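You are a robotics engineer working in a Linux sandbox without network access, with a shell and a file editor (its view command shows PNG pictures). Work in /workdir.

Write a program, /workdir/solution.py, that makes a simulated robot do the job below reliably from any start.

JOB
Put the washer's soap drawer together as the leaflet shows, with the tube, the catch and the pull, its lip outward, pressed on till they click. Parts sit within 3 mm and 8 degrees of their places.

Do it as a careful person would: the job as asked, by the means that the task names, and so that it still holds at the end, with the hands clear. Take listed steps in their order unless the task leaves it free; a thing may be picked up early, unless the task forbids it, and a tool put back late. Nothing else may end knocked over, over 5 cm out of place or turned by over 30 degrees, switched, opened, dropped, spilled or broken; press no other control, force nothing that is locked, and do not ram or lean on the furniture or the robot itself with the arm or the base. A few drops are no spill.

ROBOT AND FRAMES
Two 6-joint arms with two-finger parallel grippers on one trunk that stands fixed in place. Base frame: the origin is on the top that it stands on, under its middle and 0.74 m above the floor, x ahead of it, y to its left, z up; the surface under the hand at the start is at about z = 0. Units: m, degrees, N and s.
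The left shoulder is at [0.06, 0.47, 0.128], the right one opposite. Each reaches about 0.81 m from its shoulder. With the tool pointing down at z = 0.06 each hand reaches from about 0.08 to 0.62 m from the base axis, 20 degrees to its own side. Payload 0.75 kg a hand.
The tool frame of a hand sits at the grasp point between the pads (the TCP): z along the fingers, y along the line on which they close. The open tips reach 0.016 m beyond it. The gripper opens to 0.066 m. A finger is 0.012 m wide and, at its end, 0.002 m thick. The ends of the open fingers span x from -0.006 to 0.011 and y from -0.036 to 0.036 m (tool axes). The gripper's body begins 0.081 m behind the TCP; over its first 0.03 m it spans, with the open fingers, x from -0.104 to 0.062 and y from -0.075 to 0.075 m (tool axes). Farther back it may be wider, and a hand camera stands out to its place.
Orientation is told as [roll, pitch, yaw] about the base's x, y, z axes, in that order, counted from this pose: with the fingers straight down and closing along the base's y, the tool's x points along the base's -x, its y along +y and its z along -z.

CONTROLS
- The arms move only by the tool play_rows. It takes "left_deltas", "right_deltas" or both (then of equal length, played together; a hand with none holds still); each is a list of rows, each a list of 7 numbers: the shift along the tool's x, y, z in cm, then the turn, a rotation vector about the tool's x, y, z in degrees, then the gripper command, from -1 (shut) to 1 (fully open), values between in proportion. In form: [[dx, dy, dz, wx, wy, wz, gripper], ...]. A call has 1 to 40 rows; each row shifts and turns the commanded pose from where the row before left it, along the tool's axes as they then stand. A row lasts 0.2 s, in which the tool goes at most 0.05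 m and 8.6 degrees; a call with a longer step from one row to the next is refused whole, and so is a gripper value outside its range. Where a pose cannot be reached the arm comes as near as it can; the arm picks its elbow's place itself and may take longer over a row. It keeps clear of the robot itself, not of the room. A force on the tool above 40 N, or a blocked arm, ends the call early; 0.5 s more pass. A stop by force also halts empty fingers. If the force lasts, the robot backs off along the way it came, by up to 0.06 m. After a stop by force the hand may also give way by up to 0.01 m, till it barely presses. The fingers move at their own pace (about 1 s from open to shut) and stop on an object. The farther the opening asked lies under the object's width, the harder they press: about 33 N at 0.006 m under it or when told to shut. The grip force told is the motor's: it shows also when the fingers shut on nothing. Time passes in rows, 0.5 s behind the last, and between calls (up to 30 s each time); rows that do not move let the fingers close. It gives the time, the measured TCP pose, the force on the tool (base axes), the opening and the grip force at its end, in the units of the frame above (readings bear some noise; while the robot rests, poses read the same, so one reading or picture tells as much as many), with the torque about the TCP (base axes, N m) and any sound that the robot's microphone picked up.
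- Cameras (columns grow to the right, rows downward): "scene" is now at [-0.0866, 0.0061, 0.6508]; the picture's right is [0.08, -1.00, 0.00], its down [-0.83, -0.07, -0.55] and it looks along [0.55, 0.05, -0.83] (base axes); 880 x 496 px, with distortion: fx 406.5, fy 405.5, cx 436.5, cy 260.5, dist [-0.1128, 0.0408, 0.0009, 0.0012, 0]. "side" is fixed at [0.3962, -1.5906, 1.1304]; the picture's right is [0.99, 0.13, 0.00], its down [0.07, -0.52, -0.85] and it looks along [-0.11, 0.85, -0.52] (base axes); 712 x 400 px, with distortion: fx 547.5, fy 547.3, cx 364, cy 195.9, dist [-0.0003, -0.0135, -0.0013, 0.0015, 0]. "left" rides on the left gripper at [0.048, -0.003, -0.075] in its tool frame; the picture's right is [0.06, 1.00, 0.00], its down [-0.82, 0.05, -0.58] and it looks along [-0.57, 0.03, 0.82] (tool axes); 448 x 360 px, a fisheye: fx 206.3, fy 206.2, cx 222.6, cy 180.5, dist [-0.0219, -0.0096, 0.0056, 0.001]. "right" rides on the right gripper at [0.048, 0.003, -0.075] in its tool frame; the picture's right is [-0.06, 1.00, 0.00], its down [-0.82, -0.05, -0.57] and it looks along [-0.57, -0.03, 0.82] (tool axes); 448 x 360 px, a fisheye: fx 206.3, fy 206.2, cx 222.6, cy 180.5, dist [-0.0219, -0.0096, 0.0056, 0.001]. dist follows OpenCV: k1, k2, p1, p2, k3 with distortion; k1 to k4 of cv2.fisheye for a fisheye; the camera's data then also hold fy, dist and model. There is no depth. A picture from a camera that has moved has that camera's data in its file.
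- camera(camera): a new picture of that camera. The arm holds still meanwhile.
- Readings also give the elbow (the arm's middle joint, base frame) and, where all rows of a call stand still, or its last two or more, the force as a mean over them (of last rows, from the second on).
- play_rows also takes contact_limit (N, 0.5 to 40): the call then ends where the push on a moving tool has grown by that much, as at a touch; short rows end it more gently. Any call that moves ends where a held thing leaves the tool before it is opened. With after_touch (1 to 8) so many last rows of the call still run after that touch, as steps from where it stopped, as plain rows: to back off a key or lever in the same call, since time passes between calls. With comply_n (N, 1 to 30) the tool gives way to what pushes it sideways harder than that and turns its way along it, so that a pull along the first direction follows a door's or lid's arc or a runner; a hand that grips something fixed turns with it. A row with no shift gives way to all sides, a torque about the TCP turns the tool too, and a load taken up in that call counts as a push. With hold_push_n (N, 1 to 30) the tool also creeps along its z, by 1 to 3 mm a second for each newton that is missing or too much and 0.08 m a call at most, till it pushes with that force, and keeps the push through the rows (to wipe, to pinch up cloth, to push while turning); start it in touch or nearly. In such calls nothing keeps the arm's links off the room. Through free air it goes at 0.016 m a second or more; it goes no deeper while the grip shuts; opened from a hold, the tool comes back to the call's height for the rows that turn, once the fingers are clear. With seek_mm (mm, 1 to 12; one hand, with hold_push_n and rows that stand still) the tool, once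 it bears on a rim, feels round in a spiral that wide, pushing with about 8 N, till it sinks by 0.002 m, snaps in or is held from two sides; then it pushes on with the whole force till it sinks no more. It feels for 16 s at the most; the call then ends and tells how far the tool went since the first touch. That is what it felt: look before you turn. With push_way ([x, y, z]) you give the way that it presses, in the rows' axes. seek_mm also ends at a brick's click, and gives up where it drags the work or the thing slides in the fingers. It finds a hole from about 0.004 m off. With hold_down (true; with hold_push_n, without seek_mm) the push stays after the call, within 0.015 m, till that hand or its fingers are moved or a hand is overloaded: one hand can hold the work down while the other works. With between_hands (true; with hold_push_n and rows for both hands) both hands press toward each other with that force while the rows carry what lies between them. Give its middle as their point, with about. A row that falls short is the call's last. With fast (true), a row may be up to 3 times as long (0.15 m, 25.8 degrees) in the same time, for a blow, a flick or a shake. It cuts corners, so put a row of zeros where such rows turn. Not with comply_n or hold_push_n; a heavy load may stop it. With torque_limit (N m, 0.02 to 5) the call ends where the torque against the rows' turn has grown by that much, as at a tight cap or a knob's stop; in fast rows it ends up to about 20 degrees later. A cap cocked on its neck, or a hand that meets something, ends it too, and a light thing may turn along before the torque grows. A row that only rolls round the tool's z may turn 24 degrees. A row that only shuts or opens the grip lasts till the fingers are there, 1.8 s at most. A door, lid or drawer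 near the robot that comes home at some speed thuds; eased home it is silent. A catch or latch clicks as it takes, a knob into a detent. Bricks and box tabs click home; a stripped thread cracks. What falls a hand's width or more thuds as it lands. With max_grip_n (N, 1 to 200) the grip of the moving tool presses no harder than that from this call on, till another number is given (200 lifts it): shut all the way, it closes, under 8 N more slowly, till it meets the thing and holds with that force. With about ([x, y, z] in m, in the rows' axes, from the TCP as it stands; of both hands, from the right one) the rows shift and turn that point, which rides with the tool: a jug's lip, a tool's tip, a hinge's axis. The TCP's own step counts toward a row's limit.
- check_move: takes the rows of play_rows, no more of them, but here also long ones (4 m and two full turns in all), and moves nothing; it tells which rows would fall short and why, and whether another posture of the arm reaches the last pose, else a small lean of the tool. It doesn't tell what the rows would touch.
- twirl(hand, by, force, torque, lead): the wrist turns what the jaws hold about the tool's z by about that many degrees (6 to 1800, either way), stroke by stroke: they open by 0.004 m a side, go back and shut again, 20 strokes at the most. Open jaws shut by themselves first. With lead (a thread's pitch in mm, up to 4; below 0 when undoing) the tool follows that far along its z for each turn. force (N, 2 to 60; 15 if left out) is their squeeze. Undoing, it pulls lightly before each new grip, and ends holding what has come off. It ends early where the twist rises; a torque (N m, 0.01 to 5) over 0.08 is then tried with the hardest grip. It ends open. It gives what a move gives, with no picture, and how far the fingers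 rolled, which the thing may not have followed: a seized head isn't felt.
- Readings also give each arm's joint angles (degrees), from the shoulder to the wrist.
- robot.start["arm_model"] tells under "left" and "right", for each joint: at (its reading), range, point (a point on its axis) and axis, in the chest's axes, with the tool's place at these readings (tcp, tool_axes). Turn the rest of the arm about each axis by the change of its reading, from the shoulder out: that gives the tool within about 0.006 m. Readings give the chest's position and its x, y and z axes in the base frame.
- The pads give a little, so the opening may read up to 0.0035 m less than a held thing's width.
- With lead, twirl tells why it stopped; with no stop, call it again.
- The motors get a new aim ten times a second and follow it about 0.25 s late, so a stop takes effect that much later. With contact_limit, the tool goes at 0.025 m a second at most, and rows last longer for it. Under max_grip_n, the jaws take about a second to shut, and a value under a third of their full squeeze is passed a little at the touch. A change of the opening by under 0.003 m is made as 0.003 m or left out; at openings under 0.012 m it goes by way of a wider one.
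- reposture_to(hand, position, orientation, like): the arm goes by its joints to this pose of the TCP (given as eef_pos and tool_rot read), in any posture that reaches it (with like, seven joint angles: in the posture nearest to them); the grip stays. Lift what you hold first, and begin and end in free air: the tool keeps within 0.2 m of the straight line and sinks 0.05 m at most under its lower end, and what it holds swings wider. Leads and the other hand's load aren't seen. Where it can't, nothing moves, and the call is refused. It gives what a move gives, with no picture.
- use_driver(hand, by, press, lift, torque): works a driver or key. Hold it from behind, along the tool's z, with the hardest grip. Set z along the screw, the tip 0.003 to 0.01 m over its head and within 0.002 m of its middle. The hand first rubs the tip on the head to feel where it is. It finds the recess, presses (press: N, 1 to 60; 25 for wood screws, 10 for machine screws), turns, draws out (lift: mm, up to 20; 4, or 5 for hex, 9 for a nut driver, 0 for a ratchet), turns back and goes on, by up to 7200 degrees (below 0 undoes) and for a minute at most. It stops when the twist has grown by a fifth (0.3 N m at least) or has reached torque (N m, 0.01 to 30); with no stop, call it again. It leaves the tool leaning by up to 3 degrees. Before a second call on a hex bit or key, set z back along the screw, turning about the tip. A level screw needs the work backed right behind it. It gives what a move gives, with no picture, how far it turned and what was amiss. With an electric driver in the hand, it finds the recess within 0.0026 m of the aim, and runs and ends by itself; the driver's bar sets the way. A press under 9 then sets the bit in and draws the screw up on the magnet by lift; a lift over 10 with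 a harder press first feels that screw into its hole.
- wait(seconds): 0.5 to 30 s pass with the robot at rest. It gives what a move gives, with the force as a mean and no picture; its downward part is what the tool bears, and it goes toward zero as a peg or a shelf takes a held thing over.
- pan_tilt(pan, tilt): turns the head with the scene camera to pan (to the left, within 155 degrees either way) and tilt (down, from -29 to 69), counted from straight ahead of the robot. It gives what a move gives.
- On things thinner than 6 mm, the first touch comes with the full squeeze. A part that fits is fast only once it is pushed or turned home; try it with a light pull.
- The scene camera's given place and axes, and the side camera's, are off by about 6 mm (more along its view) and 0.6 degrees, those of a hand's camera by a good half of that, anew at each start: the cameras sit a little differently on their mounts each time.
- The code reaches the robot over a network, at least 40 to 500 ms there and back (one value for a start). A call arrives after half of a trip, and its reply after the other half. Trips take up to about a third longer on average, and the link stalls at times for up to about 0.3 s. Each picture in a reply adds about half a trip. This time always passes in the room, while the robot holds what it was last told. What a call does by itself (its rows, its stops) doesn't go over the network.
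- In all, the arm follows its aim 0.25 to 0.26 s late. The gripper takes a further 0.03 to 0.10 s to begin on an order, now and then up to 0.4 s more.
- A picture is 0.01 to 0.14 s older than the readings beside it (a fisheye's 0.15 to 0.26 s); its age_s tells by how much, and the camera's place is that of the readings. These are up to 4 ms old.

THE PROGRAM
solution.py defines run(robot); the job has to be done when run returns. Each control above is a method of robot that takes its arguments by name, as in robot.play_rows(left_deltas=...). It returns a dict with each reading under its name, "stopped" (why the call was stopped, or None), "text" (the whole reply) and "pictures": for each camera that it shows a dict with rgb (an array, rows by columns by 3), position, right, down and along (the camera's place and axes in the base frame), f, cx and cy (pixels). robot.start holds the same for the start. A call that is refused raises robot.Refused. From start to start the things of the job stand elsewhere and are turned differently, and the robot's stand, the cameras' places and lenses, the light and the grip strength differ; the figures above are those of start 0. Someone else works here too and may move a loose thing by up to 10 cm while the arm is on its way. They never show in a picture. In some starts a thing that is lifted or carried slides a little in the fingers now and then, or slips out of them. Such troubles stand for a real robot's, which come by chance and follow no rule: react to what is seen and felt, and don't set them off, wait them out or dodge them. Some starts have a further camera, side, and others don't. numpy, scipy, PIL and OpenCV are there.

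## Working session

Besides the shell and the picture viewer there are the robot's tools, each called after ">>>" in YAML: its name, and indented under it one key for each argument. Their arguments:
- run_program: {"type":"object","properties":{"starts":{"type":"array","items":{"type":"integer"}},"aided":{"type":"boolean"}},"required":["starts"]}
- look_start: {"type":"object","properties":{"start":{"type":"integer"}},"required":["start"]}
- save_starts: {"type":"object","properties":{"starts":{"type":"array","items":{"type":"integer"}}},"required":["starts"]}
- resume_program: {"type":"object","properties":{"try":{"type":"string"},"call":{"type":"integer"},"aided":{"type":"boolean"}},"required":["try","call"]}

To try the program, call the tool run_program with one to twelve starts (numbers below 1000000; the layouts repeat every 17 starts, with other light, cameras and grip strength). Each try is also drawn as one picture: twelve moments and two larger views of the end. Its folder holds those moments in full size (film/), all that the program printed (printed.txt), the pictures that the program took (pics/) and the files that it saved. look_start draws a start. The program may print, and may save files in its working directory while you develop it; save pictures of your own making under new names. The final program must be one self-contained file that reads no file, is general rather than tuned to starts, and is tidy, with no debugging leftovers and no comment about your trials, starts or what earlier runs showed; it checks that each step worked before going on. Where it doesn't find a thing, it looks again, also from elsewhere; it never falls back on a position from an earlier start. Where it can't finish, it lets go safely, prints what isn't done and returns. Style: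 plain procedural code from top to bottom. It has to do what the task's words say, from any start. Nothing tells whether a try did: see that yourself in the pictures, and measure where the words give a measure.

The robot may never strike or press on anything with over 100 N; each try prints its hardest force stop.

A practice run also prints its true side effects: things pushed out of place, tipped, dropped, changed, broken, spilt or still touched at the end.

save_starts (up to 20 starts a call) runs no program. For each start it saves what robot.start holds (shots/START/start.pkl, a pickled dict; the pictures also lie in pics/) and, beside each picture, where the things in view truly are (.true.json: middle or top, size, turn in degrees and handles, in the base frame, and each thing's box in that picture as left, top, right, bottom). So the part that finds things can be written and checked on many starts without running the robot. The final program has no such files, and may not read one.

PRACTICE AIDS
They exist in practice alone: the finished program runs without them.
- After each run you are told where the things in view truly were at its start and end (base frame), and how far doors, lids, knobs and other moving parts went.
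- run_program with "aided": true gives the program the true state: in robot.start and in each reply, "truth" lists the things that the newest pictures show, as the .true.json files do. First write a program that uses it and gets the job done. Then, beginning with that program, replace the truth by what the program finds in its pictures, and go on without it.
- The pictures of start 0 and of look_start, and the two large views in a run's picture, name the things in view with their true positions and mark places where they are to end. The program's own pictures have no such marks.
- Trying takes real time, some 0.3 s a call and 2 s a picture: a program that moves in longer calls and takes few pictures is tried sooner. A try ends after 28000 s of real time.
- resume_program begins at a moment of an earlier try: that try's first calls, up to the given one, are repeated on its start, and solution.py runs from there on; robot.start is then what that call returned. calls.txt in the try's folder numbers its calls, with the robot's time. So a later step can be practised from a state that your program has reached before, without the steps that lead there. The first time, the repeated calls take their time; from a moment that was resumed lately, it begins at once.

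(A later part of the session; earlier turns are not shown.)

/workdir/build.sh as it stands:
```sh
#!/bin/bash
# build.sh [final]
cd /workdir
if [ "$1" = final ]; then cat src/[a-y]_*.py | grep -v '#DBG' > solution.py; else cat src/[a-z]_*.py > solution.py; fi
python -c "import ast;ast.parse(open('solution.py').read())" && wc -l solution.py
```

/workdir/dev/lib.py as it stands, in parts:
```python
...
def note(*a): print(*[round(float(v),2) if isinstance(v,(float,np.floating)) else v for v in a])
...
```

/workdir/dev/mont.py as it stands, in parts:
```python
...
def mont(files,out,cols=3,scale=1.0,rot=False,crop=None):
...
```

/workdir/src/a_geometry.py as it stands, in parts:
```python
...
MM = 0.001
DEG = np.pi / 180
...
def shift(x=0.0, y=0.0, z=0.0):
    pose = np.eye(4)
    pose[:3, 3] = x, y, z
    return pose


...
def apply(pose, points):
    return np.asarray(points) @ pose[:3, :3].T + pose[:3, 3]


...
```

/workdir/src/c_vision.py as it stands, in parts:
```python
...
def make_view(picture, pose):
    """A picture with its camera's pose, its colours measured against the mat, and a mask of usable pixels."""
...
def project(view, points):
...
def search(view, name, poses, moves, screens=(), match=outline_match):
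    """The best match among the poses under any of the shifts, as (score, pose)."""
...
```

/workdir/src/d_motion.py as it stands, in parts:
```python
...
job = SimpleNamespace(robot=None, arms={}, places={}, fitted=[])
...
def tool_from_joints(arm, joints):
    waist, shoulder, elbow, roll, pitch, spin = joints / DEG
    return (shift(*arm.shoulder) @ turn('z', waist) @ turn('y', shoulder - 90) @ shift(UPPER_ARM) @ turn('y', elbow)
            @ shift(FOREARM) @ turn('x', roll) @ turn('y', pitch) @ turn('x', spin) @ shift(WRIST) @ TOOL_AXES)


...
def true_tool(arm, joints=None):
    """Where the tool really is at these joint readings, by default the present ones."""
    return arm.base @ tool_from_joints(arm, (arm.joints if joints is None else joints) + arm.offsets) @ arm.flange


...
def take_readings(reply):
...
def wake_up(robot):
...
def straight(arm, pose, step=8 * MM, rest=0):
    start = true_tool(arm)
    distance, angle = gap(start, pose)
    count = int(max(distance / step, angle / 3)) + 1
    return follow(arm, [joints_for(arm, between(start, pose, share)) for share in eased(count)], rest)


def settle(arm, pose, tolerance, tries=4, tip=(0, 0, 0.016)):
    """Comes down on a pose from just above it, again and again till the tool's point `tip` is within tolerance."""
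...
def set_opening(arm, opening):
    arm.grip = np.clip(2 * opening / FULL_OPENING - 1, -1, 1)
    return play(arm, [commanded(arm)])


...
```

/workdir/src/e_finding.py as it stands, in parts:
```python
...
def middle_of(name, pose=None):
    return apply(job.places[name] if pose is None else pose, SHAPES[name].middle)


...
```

```bash
cd /workdir; python - <<'EOF'
exec(open('dev/lib.py').read())
t=pickle.load(open('/workdir/runs/012_start5/raw/0272.pkl','rb'))['truth']
for k,v in t.items(): print(k,v['foot_top_z'],v['tilt'],v['size'])
ims=[]
for n in (56,58,66,76,78,86,93,113):
    d=pickle.load(open(f'runs/012_start5/raw/{n:04d}.pkl','rb')); job.arms=d['arms']; a=job.arms[d['cam']]
    v=make_view(d['pic'],true_tool(a)@a.mount); P=true_tool(a)@a.hold if a.load else d['places']['tube']
    u=project(v,middle_of('tube',P)).astype(int); im=np.pad(d['pic']['rgb'],((50,50),(50,50),(0,0)))[u[1]:u[1]+100,u[0]:u[0]+100]
    ims.append(cv2.resize((255*(im[::-1,::-1,::-1]/255.)**0.55).astype(np.uint8),None,fx=4.5,fy=4.5,interpolation=cv2.INTER_CUBIC))
mont(ims,'pics/m.png',4)
EOF
```

```text
soap drawer body [0.0, 0.044] 0 [0.156, 0.183, 0.044]
siphon cap [0.012, 0.056] 0 [0.025, 0.025, 0.044]
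softener cover [0.035, 0.059] 0 [0.043, 0.061, 0.024]
liquid gate [0.004, 0.06] 0 [0.047, 0.012, 0.056]
soak divider [0.004, 0.06] 0 [0.047, 0.012, 0.056]
bleach cup [0.011, 0.079] 22 [0.047, 0.047, 0.054]
drawer front [0.0, 0.063] 0 [0.168, 0.014, 0.063]
siphon tube [0.004, 0.044] 180 [0.015, 0.015, 0.04]
release catch [0.0, 0.015] 90 [0.026, 0.015, 0.02]
drawer pull [0.0, 0.014] 0 [0.084, 0.02, 0.014]
divider holder [0.0, 0.022] 0 [0.064, 0.09, 0.022]
soap drawer leaflet [0.0, 0.265] 0 [0.42, 0.193, 0.265]
```

View /workdir/pics/m.png

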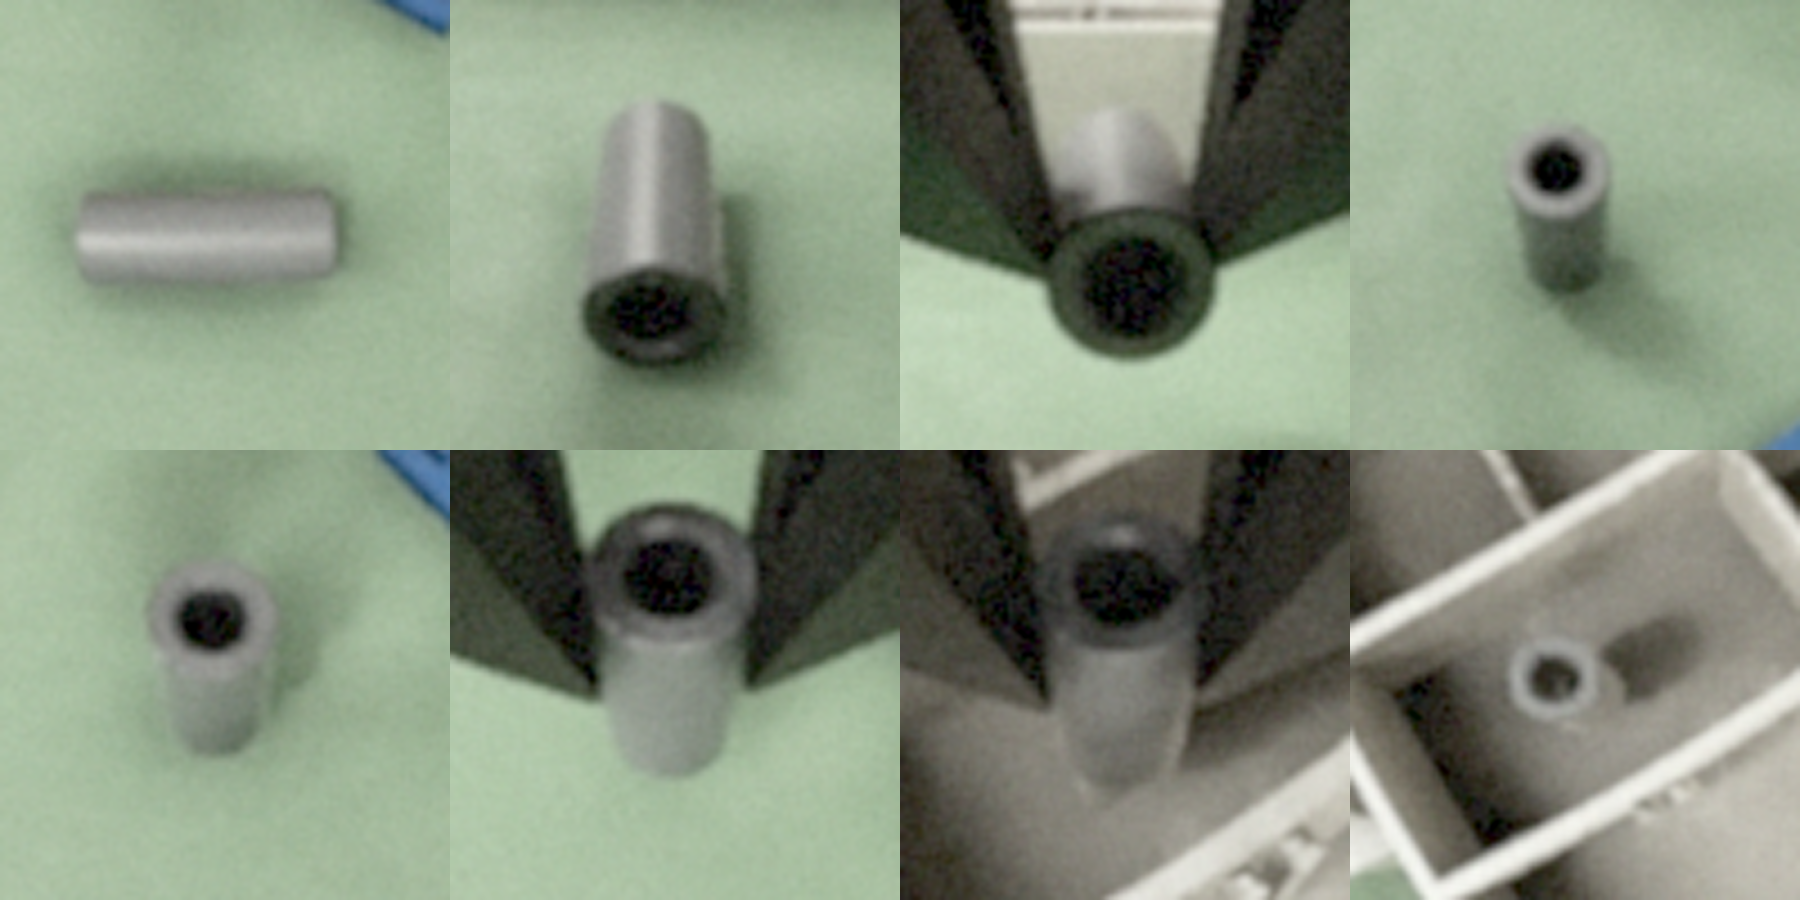

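```bash
cd /workdir; python - <<'EOF'
exec(open('dev/lib.py').read())
d=pickle.load(open('/workdir/runs/012_start5/raw/0058.pkl','rb')); P=d['places']['tube']; print(np.degrees(np.arctan2(P[1,2],P[0,2])), d['truth']['siphon tube'])
d=pickle.load(open('/workdir/runs/012_start5/raw/0276.pkl','rb')); P=d['places']['catch']; print(np.degrees(np.arctan2(P[1,2],P[0,2])), d['truth']['release catch'])
EOF
cat > src/y_task.py <<'EOF'


def run(robot):
    d = pickle.load(open('/workdir/runs/012_start5/raw/0097.pkl', 'rb'))
    job.robot, job.arms, job.places, job.fitted = robot, d['arms'], d['places'], d['fitted']
    arm = job.arms['right']
    start = true_tool(arm)
    def say(tag, reply):
        t = {k['name']: k for k in robot.camera(camera='right').get('truth', [])}
        note(tag, (true_tool(arm) - start)[:3, 3] / MM, arm.force, arm.width, [(t[k]['centre'], t[k]['foot_top_z'], t[k]['tilt'], t[k]['yaw']) for k in ('soap drawer body', 'siphon tube')])
    r = straight(arm, shift(z=-0.0085) @ start, 3 * MM, 1)
    down = true_tool(arm)
    set_opening(arm, 0.024)
    straight(arm, shift(z=0.03) @ down)
    set_opening(arm, 0.008)
    settle(arm, shift(z=0.019) @ down, MM)
    say('above', r)
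    for n in (8, 20, 26, 30):
        r = robot.play_rows(right_deltas=[[0, 0, 0, 0, 0, 0, float(arm.grip)]] * 14, hold_push_n=n); take_readings(r); say(f'push {n}', r)
    for k in range(3):
        r = robot.play_rows(right_deltas=[[0, 0, 0.4, 0, 0, 0, float(arm.grip)]] * 1); take_readings(r); say(f'more', r)
EOF
./build.sh
```

```text
-69.78985516104134 {'name': 'siphon tube', 'centre': [0.182, -0.226, 0.008], 'size': [0.015, 0.015, 0.04], 'yaw': 109.0, 'tilt': 90, 'foot_top_z': [0.0, 0.015]}
21.556845768673124 {'name': 'release catch', 'centre': [0.04, -0.289, 0.008], 'size': [0.026, 0.015, 0.02], 'yaw': -68.0, 'tilt': 90, 'foot_top_z': [0.0, 0.015]}
1258 solution.py
```

>>> resume_program:
  try: "012_start5"
  call: 97
  aided: true

```text
start 5: the program ran to its end; ended at 226 s after 20 calls; force stops 1, the hardest at 40 N; side effects: sd tube is still touched; picture: runs/015_start5/film.png
truly, at the start (base frame, m): soap drawer body middle [0.154, -0.039, 0.022], turned 93.0 degrees; siphon cap middle [0.053, -0.205, 0.022], turned 111.0 degrees; softener cover middle [0.271, -0.247, 0.012], turned -110.0 degrees; liquid gate middle [0.283, 0.039, 0.033], turned -90.0 degrees; soak divider middle [0.336, 0.039, 0.033], turned -90.0 degrees; bleach cup middle [0.392, -0.321, 0.027], turned -67.0 degrees; drawer front middle [0.059, 0.146, 0.032], turned -85.0 degrees; siphon tube middle [0.182, -0.226, 0.008], turned 109.0 degrees; release catch middle [0.04, -0.289, 0.008], turned -68.0 degrees; drawer pull middle [0.241, 0.275, 0.007], turned -117.0 degrees; soap drawer leaflet middle [0.5, 0.067, 0.133], turned -91.0 degrees
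truly, at the end (base frame, m): soap drawer body middle [0.156, -0.029, 0.022], turned 92.0 degrees; siphon cap middle [0.053, -0.205, 0.022], turned 111.0 degrees; liquid gate middle [0.283, 0.039, 0.033], turned -90.0 degrees; soak divider middle [0.336, 0.039, 0.033], turned -90.0 degrees; bleach cup middle [0.392, -0.321, 0.027], turned -67.0 degrees; drawer front middle [0.059, 0.146, 0.032], turned -85.0 degrees; siphon tube middle [0.122, -0.03, 0.024], turned 38.0 degrees; release catch middle [0.04, -0.289, 0.008], turned -68.0 degrees; drawer pull middle [0.241, 0.275, 0.007], turned -117.0 degrees; divider holder middle [0.31, 0.039, 0.011], turned -90.0 degrees; soap drawer leaflet middle [0.5, 0.067, 0.133], turned -91.0 degrees
real 54 cpu 1 calls 20
```

```bash
cd /workdir; cut -c1-250 runs/015_start5/notes.txt | grep -v "^left"
```

```text
[5 209s] settle 0 [-0.08  0.89  0.79] [ 0.01 -0.06  0.26 -0.08 -0.16  0.1 ]
[6 209s] above [ 0.67  1.03 13.17] [-0.3  0.2  0.7] 0.01 [([0.155, -0.038, 0.022], [0.0, 0.044], 0, 92.0), ([0.122, -0.04, 0.024], [0.004, 0.044], 180, 38.0)]
[8 213s] push 8 [-0.48  1.66 10.13] [ 0.7 -0.5  9.7] 0.01 [([0.155, -0.038, 0.022], [0.0, 0.044], 0, 92.0), ([0.122, -0.039, 0.024], [0.004, 0.044], 180, 38.0)]
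[10 216s] push 20 [-0.82  3.17  9.99] [-0.8 -6.1 21.6] 0.01 [([0.155, -0.036, 0.022], [0.0, 0.044], 0, 92.0), ([0.122, -0.037, 0.024], [0.004, 0.044], 180, 38.0)]
[12 220s] push 26 [-0.52  5.07 10.33] [-1.  -6.8 27.2] 0.01 [([0.156, -0.034, 0.022], [0.0, 0.044], 0, 92.0), ([0.122, -0.035, 0.024], [0.004, 0.044], 180, 38.0)]
[14 223s] push 30 [-0.29  7.78 10.19] [-1.  -6.3 30.3] 0.01 [([0.156, -0.031, 0.022], [0.0, 0.044], 0, 92.0), ([0.122, -0.032, 0.024], [0.004, 0.044], 180, 38.0)]
[16 224s] more [-0.29  7.78 10.19] [-1.8 -9.1 36.6] 0.01 [([0.156, -0.031, 0.022], [0.0, 0.044], 0, 92.0), ([0.122, -0.032, 0.024], [0.004, 0.044], 180, 38.0)]
[17 225s] REPLY play_rows ['stops so far: 1, the hardest at 40 N', 'stopped in row 1 (right hand): the force on the tool passed its limit at 40 N (the readings are from after the stop); the commanded pose is now the measured one'] ['stopped', 'text',
[18 225s] more [-0.13  9.74 10.49] [0.4 1.1 1.3] 0.01 [([0.156, -0.029, 0.022], [0.0, 0.044], 0, 92.0), ([0.122, -0.03, 0.024], [0.004, 0.044], 180, 38.0)]
[19 226s] REPLY play_rows ['stops so far: 1, the hardest at 40 N'] ['stopped', 'text', 'clock', 'stops so far', 'truth', 'pictures']
[20 226s] more [-0.22 11.91 10.99] [0.1 0.8 1.6] 0.01 [([0.156, -0.029, 0.022], [0.0, 0.044], 0, 92.0), ([0.122, -0.03, 0.024], [0.004, 0.044], 180, 38.0)]
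```

```bash
cd /workdir; python - <<'EOF'
import re,numpy as np
np.set_printoptions(precision=2,suppress=True,linewidth=200)
for run in ('011_start5','012_start5'):
    R={'left':[],'right':[]}; h=None
    for l in open(f'/workdir/runs/{run}/notes.txt'):
        m=re.search(r'travel (\w+)',l)
        if m: h=m[1]
        m=re.search(r'settle (\d) \[(.*?)\] \[(.*?)\]',l)
        if m: R[h].append([int(m[1]),*map(float,m[2].split()),*map(float,m[3].split())])
    for h,r in R.items():
        r=np.array(r); a=r[r[:,0]>0]
        print(run,h,len(a),'lat med',np.median(np.hypot(a[:,1],a[:,2])).round(2),'z rms',a[:,3].std().round(2),'joint rms',np.sqrt((a[:,4:]**2).mean(0)))
EOF
sed -n 1,200p dev/e6.py | head -90
```

```text
011_start5 left 3 lat med 0.62 z rms 1.49 joint rms [0.09 0.19 0.3  0.16 0.3  0.12]
011_start5 right 3 lat med 0.94 z rms 0.5 joint rms [0.13 0.13 0.08 0.03 0.07 0.31]
012_start5 left 13 lat med 0.94 z rms 1.73 joint rms [0.12 0.17 0.29 0.19 0.32 0.25]
012_start5 right 23 lat med 1.03 z rms 1.06 joint rms [0.15 0.15 0.22 0.17 0.23 0.21]
def run(robot):
    init(robot); out=[]; t0=time.time(); rng=np.random.default_rng(1)
    cmd={h:pose(h) for h in SH}
    def seq(h,qs,tag,goal=None,**k):
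        p0,Ra=cmd[h]; rows=[]
        for q in qs:
            p1,Rb=fk(h,q); rows+=rows_to(p0,Ra,p1,Rb,s.grip[h],0.045,8); p0,Ra=p1,Rb
        cmd[h]=(p0,Ra); r=play(h,rows,**k); q=ik(h,*pose(h))
        out.append(dict(h=h,tag=tag,cmd=qs[-1].copy(),q=q,goal=goal,F=r[h+'_ft_force'],clock=r['clock'],stop=r['stopped'])); return q
    def line(a,b,n): return [a+(b-a)*i/n for i in range(1,n+1)]
    def mv(h,q):
        qa=ik(h,*cmd[h]); return seq(h,line(qa,q,int(max(1,np.ceil(np.abs(q-qa).max()/3)))),'mv')
    for h,m in (('left',1),('right',-1)): mv(h,ik(h,np.array([0.25,0.38*m,0.2]),rpy(0,0,0)))
    for h,m in (('right',-1),('left',1)):
        for P in ([0.27,0.0,0.12],[0.22,0.08*m,0.12]):
            R=rpy(0,0,-m*50); mv(h,ik(h,np.array(P)+[0,0,0.03],R)); lag=np.zeros(6)
            for mode,n in (('fast',2),('slow',6)):
                for k in range(4):
                    p=np.array(P)+np.r_[rng.uniform(-0.004,0.004,2),0]; g=ik(h,p,R); d=ik(h,p-[0,0,0.001],R)-g
                    sg=np.where(np.abs(d)>0.005,np.sign(d),1); b=np.array([1.0,1.8,1.8,1.6,1.6,1.6])*sg
                    for it in range(3):
                        q=seq(h,[g+lag-b]*2+line(g+lag-b,g+lag,n),f'{mode} {it}',g); lag+=g-q
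                    lag-=g-q
                    if k%2: seq(h,line(g+lag,g+lag+4*d,2),'down4',g+4*d)
                    else:
                        for j in range(1,5): seq(h,[g+lag+j*d],f'down{j}',g+j*d)
        mv(h,ik(h,np.array([0.25,0.38*m,0.2]),rpy(0,0,0)))
    pickle.dump(out,open('id.pkl','wb')); print(time.time()-t0)
```

```bash
cd /workdir; ls runs/007_start1 runs/008_start3; python - <<'EOF'
import pickle,numpy as np
np.set_printoptions(precision=2,suppress=True,linewidth=200)
for r in ('008_start3',):
    o=pickle.load(open(f'/workdir/runs/{r}/id.pkl','rb'))
    k=0
    for a,b in zip(o,o[1:]):
        if b['h']=='right' and (b['tag'].startswith('slow') or b['tag'].startswith('down')) and k<60:
            k+=1
            if k>10: print(f"{b['tag']:8s}",'dcmd',b['cmd']-a['cmd'],'dq',b['q']-a['q'],'cmd-q',b['cmd']-b['q'])
EOF
```

```text
runs/007_start1:
calls.txt
film
film.png
log.pkl
pics
printed.txt
solution.py

runs/008_start3:
calls.txt
film
film.png
id.pkl
pics
printed.txt
solution.py
slow 0   dcmd [ 0.09 -0.98  0.91 -0.    0.07  0.09] dq [ 0.16 -1.21  1.31 -0.05 -0.3   0.17] cmd-q [ 0.17  0.15  0.59  0.67 -0.21  0.32]
slow 1   dcmd [ 0.07  0.09 -0.03 -0.03 -0.16  0.07] dq [-0.06  0.36 -0.27  0.15  0.08  0.03] cmd-q [ 0.3  -0.11  0.84  0.49 -0.45  0.37]
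slow 2   dcmd [ 0.13 -0.27  0.25 -0.18 -0.24  0.04] dq [ 0.19 -0.59  0.67 -0.23 -0.53  0.21] cmd-q [ 0.24  0.21  0.41  0.55 -0.16  0.2 ]
down1    dcmd [ 0.    0.02  0.15 -0.   -0.18  0.  ] dq [ 0.01  0.14 -0.04  0.03  0.    0.11] cmd-q [ 0.23  0.1   0.61  0.52 -0.34  0.09]
down2    dcmd [ 0.    0.02  0.15 -0.   -0.18 -0.  ] dq [ 0.01  0.04  0.03 -0.03 -0.17  0.01] cmd-q [ 0.22  0.08  0.73  0.55 -0.35  0.08]
down3    dcmd [ 0.    0.02  0.15 -0.   -0.18 -0.  ] dq [ 0.    0.    0.32  0.03 -0.23 -0.  ] cmd-q [ 0.22  0.1   0.56  0.52 -0.3   0.08]
down4    dcmd [ 0.    0.02  0.15 -0.   -0.18  0.  ] dq [ 0.01  0.12 -0.01 -0.   -0.11  0.01] cmd-q [ 0.21  0.01  0.73  0.52 -0.37  0.07]
slow 0   dcmd [ 0.02  0.97 -2.44  0.    1.47  0.02] dq [ 0.06  0.85 -2.42 -0.05  1.38 -0.34] cmd-q [ 0.17  0.13  0.71  0.57 -0.28  0.43]
slow 1   dcmd [-0.13  0.24 -0.12  0.08  0.17  0.07] dq [-0.17  0.45 -0.37 -0.06  0.46  0.33] cmd-q [ 0.21 -0.08  0.96  0.71 -0.56  0.16]
slow 2   dcmd [ 0.04 -0.21  0.25  0.14 -0.29 -0.27] dq [ 0.12 -0.24  0.32  0.08 -0.52 -0.39] cmd-q [ 0.14 -0.05  0.89  0.76 -0.33  0.28]
down4    dcmd [ 0.    0.08  0.63 -0.   -0.71  0.  ] dq [ 0.   -0.    0.92  0.15 -0.75 -0.01] cmd-q [ 0.14  0.03  0.6   0.61 -0.28  0.3 ]
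slow 0   dcmd [ 0.43  0.03 -0.82  0.    0.79  0.43] dq [ 0.49  0.06 -0.68 -0.07  0.74  0.8 ] cmd-q [ 0.08 -0.01  0.46  0.68 -0.24 -0.07]
slow 1   dcmd [-0.14  0.08 -0.5  -0.03  0.32 -0.23] dq [-0.2   0.21 -0.58 -0.12  0.3  -0.69] cmd-q [ 0.14 -0.14  0.54  0.78 -0.21  0.38]
slow 2   dcmd [ 0.06 -0.13  0.08  0.1   0.03  0.45] dq [ 0.02 -0.34  0.2   0.11 -0.21  0.41] cmd-q [0.18 0.07 0.42 0.77 0.03 0.43]
down1    dcmd [ 0.    0.02  0.16  0.   -0.18 -0.  ] dq [-0.02 -0.01  0.25  0.   -0.24 -0.02] cmd-q [0.2  0.1  0.32 0.77 0.09 0.45]
down2    dcmd [ 0.    0.02  0.16  0.   -0.18 -0.  ] dq [ 0.03  0.01  0.37  0.03 -0.28  0.02] cmd-q [0.17 0.11 0.11 0.74 0.19 0.42]
down3    dcmd [ 0.    0.02  0.16  0.   -0.18 -0.  ] dq [ 0.01  0.05 -0.03 -0.   -0.02  0.01] cmd-q [0.17 0.08 0.3  0.74 0.03 0.41]
down4    dcmd [ 0.    0.02  0.16  0.   -0.18 -0.  ] dq [ 0.02 -0.02  0.06 -0.   -0.05  0.02] cmd-q [ 0.15  0.11  0.39  0.74 -0.09  0.39]
slow 0   dcmd [-0.1  -0.7   0.44 -0.    0.26 -0.1 ] dq [-0.24 -0.56  0.14  0.41  0.41 -0.17] cmd-q [ 0.29 -0.03  0.69  0.32 -0.24  0.47]
slow 1   dcmd [ 0.15  0.11  0.15 -0.45 -0.03  0.09] dq [ 0.17 -0.16  0.59 -0.63 -0.46  0.03] cmd-q [0.26 0.24 0.25 0.5  0.19 0.53]
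slow 2   dcmd [-0.03  0.27 -0.44  0.18  0.43  0.06] dq [ 0.03  0.61 -0.99  0.2   1.05  0.51] cmd-q [ 0.21 -0.1   0.8   0.49 -0.42  0.07]
down4    dcmd [ 0.    0.09  0.62  0.   -0.71 -0.  ] dq [ 0.01 -0.    0.73  0.   -0.73  0.01] cmd-q [ 0.2  -0.01  0.68  0.49 -0.4   0.07]
down1    dcmd [ 0.    0.05  0.12 -0.   -0.17 -0.  ] dq [-0.03  0.2  -0.05  0.26 -0.02 -0.01] cmd-q [ 0.12  0.4   0.07  0.59  0.3  -0.04]
down2    dcmd [ 0.    0.05  0.12 -0.   -0.17 -0.  ] dq [ 0.01  0.03  0.01 -0.   -0.04  0.01] cmd-q [ 0.12  0.42  0.18  0.59  0.17 -0.05]
down3    dcmd [ 0.    0.05  0.12 -0.   -0.17 -0.  ] dq [-0.01  0.04  0.14 -0.   -0.18 -0.  ] cmd-q [ 0.12  0.44  0.16  0.59  0.17 -0.04]
down4    dcmd [ 0.    0.05  0.12 -0.   -0.17 -0.  ] dq [ 0.04  0.13  0.01 -0.   -0.14  0.04] cmd-q [ 0.09  0.36  0.27  0.59  0.14 -0.08]
down4    dcmd [ 0.    0.22  0.48  0.   -0.7   0.  ] dq [ 0.    0.47  0.06  0.03 -0.43  0.09] cmd-q [ 0.17  0.25  0.41  0.55  0.01 -0.08]
down1    dcmd [ 0.    0.05  0.12  0.   -0.17  0.  ] dq [ 0.08  0.11  0.12  0.   -0.23  0.08] cmd-q [ 0.15  0.22  0.46  0.59 -0.23 -0.01]
down2    dcmd [ 0.    0.05  0.12  0.   -0.17  0.  ] dq [ 0.01  0.1   0.1  -0.   -0.19  0.01] cmd-q [ 0.14  0.17  0.48  0.59 -0.21 -0.02]
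down3    dcmd [ 0.    0.05  0.12  0.   -0.17  0.  ] dq [ 0.03  0.06  0.17 -0.03 -0.33  0.04] cmd-q [ 0.11  0.17  0.43  0.62 -0.06 -0.06]
down4    dcmd [ 0.    0.05  0.12  0.   -0.17  0.  ] dq [-0.01  0.06  0.05 -0.   -0.11 -0.01] cmd-q [ 0.12  0.16  0.51  0.62 -0.12 -0.06]
down4    dcmd [ 0.    0.21  0.49 -0.   -0.7   0.  ] dq [ 0.01  0.22  0.6  -0.   -0.83  0.01] cmd-q [-0.04  0.08  0.52  0.82 -0.12 -0.16]
slow 0   dcmd [-0.58 -0.29 -0.37  0.    0.66 -0.58] dq [-0.83 -0.56 -0.24  0.33  0.49 -1.12] cmd-q [0.21 0.35 0.39 0.48 0.04 0.38]
slow 1   dcmd [ 0.04  0.04  0.15 -0.2  -0.12  0.1 ] dq [ 0.11  0.16  0.12 -0.37 -0.07  0.41] cmd-q [ 0.14  0.23  0.42  0.65 -0.01  0.06]
slow 2   dcmd [-0.07 -0.13  0.03  0.17 -0.06 -0.32] dq [-0.24 -0.09 -0.13  0.3   0.13 -0.52] cmd-q [ 0.31  0.19  0.58  0.52 -0.2   0.27]
down1    dcmd [ 0.    0.05  0.12 -0.   -0.17  0.  ] dq [ 0.07  0.05  0.12  0.   -0.17 -0.03] cmd-q [ 0.24  0.19  0.57  0.52 -0.2   0.29]
down2    dcmd [ 0.    0.05  0.12  0.   -0.17  0.  ] dq [ 0.03  0.14  0.01  0.   -0.15  0.03] cmd-q [ 0.21  0.1   0.69  0.52 -0.22  0.27]
down3    dcmd [ 0.    0.05  0.12  0.   -0.17  0.  ] dq [ 0.   -0.01  0.29  0.   -0.28  0.  ] cmd-q [ 0.21  0.16  0.52  0.52 -0.11  0.26]
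down4    dcmd [ 0.    0.05  0.12  0.   -0.17  0.  ] dq [-0.03  0.01  0.16  0.07 -0.3  -0.05] cmd-q [0.24 0.2  0.48 0.45 0.01 0.32]
slow 0   dcmd [ 0.23 -1.05  0.75  0.    0.3   0.23] dq [ 0.25 -1.27  1.06 -0.16  0.04  0.2 ] cmd-q [0.23 0.42 0.16 0.61 0.27 0.36]
slow 1   dcmd [ 0.09  0.19 -0.26 -0.04  0.29  0.3 ] dq [ 0.19  0.29 -0.44 -0.01  0.47  0.4 ] cmd-q [0.12 0.32 0.35 0.58 0.09 0.26]
slow 2   dcmd [-0.11 -0.1   0.18 -0.03 -0.18 -0.1 ] dq [-0.2   0.09 -0.14 -0.1   0.07 -0.07] cmd-q [ 0.21  0.13  0.67  0.65 -0.16  0.23]
down4    dcmd [ 0.    0.21  0.48 -0.   -0.7   0.  ] dq [-0.02  0.02  0.73  0.07 -0.87 -0.04] cmd-q [0.23 0.32 0.42 0.58 0.02 0.27]
slow 0   dcmd [ 0.67  0.51 -1.55  0.    1.04  0.67] dq [ 0.61  0.56 -1.72  0.1   1.13  0.89] cmd-q [ 0.28  0.28  0.59  0.48 -0.07  0.05]
slow 1   dcmd [ 0.16 -0.04  0.24 -0.1  -0.17 -0.21] dq [ 0.17 -0.07  0.35 -0.07 -0.16 -0.31] cmd-q [ 0.27  0.3   0.47  0.45 -0.08  0.14]
slow 2   dcmd [-0.01  0.02 -0.11 -0.03 -0.    0.1 ] dq [-0.03  0.19 -0.3  -0.    0.11 -0.23] cmd-q [ 0.29  0.13  0.66  0.42 -0.19  0.47]
down1    dcmd [ 0.    0.05  0.12  0.   -0.17  0.  ] dq [ 0.01  0.02  0.07  0.   -0.09  0.01] cmd-q [ 0.28  0.17  0.71  0.42 -0.28  0.46]
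down2    dcmd [ 0.    0.05  0.12  0.   -0.17  0.  ] dq [ 0.03  0.05  0.16  0.   -0.21  0.02] cmd-q [ 0.25  0.17  0.67  0.42 -0.23  0.43]
down3    dcmd [ 0.    0.05  0.12  0.   -0.17  0.  ] dq [-0.01  0.08  0.09  0.   -0.16 -0.01] cmd-q [ 0.26  0.15  0.7   0.42 -0.25  0.44]
down4    dcmd [ 0.    0.05  0.12  0.   -0.17  0.  ] dq [ 0.    0.07  0.16  0.   -0.23 -0.  ] cmd-q [ 0.26  0.13  0.67  0.42 -0.19  0.44]
```

```bash
cd /workdir; python - <<'EOF'
exec(open('dev/lib.py').read())
class R: start=pickle.load(open('shots/0/start.pkl','rb'))
wake_up(R)
for r in ('008_start3','008_start8'):
    o=pickle.load(open(f'/workdir/runs/{r}/id.pkl','rb')); S={}
    for a,b in zip(o,o[1:]):
        if b['tag']=='mv': continue
        arm=job.arms[b['h']]; P=lambda q: apply(tool_from_joints(arm,q*DEG),[0,0,0.04])
        tag=b['tag']
        if tag=='down4' and a['tag']!='down3': tag='down4mm'
        e=(P(b['q'])-P(a['q'])-(P(b['cmd'])-P(a['cmd'])))/MM
        S.setdefault((b['h'],tag),[]).append(e)
    for k,v in sorted(S.items()):
        v=np.array(v); print(r,k,len(v),'lat med',np.median(np.hypot(v[:,0],v[:,1])).round(2),'max',np.hypot(v[:,0],v[:,1]).max().round(2),'rms',np.sqrt((v**2).mean(0)))
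EOF
```

```text
008_start3 ('left', 'down1') 8 lat med 0.63 max 1.5 rms [0.63 0.49 0.64]
008_start3 ('left', 'down2') 8 lat med 0.27 max 1.16 rms [0.3  0.35 0.78]
008_start3 ('left', 'down3') 8 lat med 0.38 max 0.78 rms [0.25 0.41 0.51]
008_start3 ('left', 'down4') 8 lat med 0.53 max 0.78 rms [0.28 0.47 0.53]
008_start3 ('left', 'down4mm') 8 lat med 0.68 max 1.01 rms [0.5  0.51 0.37]
008_start3 ('left', 'fast 0') 8 lat med 1.04 max 5.25 rms [1.9  0.93 3.81]
008_start3 ('left', 'fast 1') 8 lat med 0.93 max 1.78 rms [1.02 0.46 0.51]
008_start3 ('left', 'fast 2') 8 lat med 0.53 max 1.06 rms [0.45 0.48 0.47]
008_start3 ('left', 'slow 0') 8 lat med 0.64 max 1.13 rms [0.43 0.52 0.86]
008_start3 ('left', 'slow 1') 8 lat med 0.46 max 0.78 rms [0.41 0.29 0.74]
008_start3 ('left', 'slow 2') 8 lat med 0.83 max 1.34 rms [0.41 0.74 0.74]
008_start3 ('right', 'down1') 8 lat med 0.47 max 0.89 rms [0.37 0.38 0.36]
008_start3 ('right', 'down2') 8 lat med 0.2 max 0.64 rms [0.22 0.3  0.58]
008_start3 ('right', 'down3') 8 lat med 0.41 max 0.71 rms [0.16 0.4  0.72]
008_start3 ('right', 'down4') 8 lat med 0.25 max 0.71 rms [0.13 0.37 0.52]
008_start3 ('right', 'down4mm') 8 lat med 0.46 max 1.28 rms [0.42 0.59 0.46]
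008_start3 ('right', 'fast 0') 8 lat med 1.05 max 4.28 rms [1.4  1.06 3.39]
008_start3 ('right', 'fast 1') 8 lat med 0.72 max 1.16 rms [0.72 0.36 0.36]
008_start3 ('right', 'fast 2') 8 lat med 0.93 max 1.47 rms [0.59 0.77 0.83]
008_start3 ('right', 'slow 0') 8 lat med 0.52 max 0.94 rms [0.29 0.57 0.68]
008_start3 ('right', 'slow 1') 8 lat med 0.62 max 1.0 rms [0.57 0.4  0.53]
008_start3 ('right', 'slow 2') 8 lat med 0.67 max 1.06 rms [0.63 0.4  0.49]
008_start8 ('left', 'down1') 8 lat med 0.52 max 0.68 rms [0.26 0.42 0.37]
008_start8 ('left', 'down2') 8 lat med 0.66 max 1.02 rms [0.31 0.58 1.13]
008_start8 ('left', 'down3') 8 lat med 0.32 max 0.67 rms [0.18 0.38 0.41]
008_start8 ('left', 'down4') 8 lat med 0.36 max 0.49 rms [0.16 0.31 0.53]
008_start8 ('left', 'down4mm') 8 lat med 0.6 max 1.25 rms [0.4  0.65 0.99]
008_start8 ('left', 'fast 0') 8 lat med 1.37 max 3.09 rms [1.33 1.07 3.24]
008_start8 ('left', 'fast 1') 8 lat med 0.72 max 1.81 rms [0.77 0.47 0.85]
008_start8 ('left', 'fast 2') 8 lat med 0.88 max 2.09 rms [0.36 1.01 0.98]
008_start8 ('left', 'slow 0') 8 lat med 1.02 max 1.7 rms [0.8  0.66 1.  ]
008_start8 ('left', 'slow 1') 8 lat med 0.6 max 1.54 rms [0.64 0.51 1.07]
008_start8 ('left', 'slow 2') 8 lat med 0.79 max 1.82 rms [0.82 0.63 1.05]
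008_start8 ('right', 'down1') 8 lat med 0.58 max 2.01 rms [0.73 0.51 0.5 ]
008_start8 ('right', 'down2') 8 lat med 0.29 max 0.89 rms [0.4  0.36 0.6 ]
008_start8 ('right', 'down3') 8 lat med 0.26 max 1.19 rms [0.18 0.49 1.09]
008_start8 ('right', 'down4') 8 lat med 0.27 max 0.95 rms [0.31 0.35 0.91]
008_start8 ('right', 'down4mm') 8 lat med 0.49 max 1.21 rms [0.31 0.66 1.05]
008_start8 ('right', 'fast 0') 8 lat med 1.31 max 5.47 rms [1.5  1.66 3.77]
008_start8 ('right', 'fast 1') 8 lat med 0.96 max 1.1 rms [0.52 0.69 0.87]
008_start8 ('right', 'fast 2') 8 lat med 0.8 max 1.28 rms [0.55 0.62 0.71]
008_start8 ('right', 'slow 0') 8 lat med 0.98 max 1.32 rms [0.82 0.63 0.82]
008_start8 ('right', 'slow 1') 8 lat med 0.5 max 1.38 rms [0.54 0.55 0.68]
008_start8 ('right', 'slow 2') 8 lat med 0.39 max 0.83 rms [0.36 0.32 0.9 ]
```

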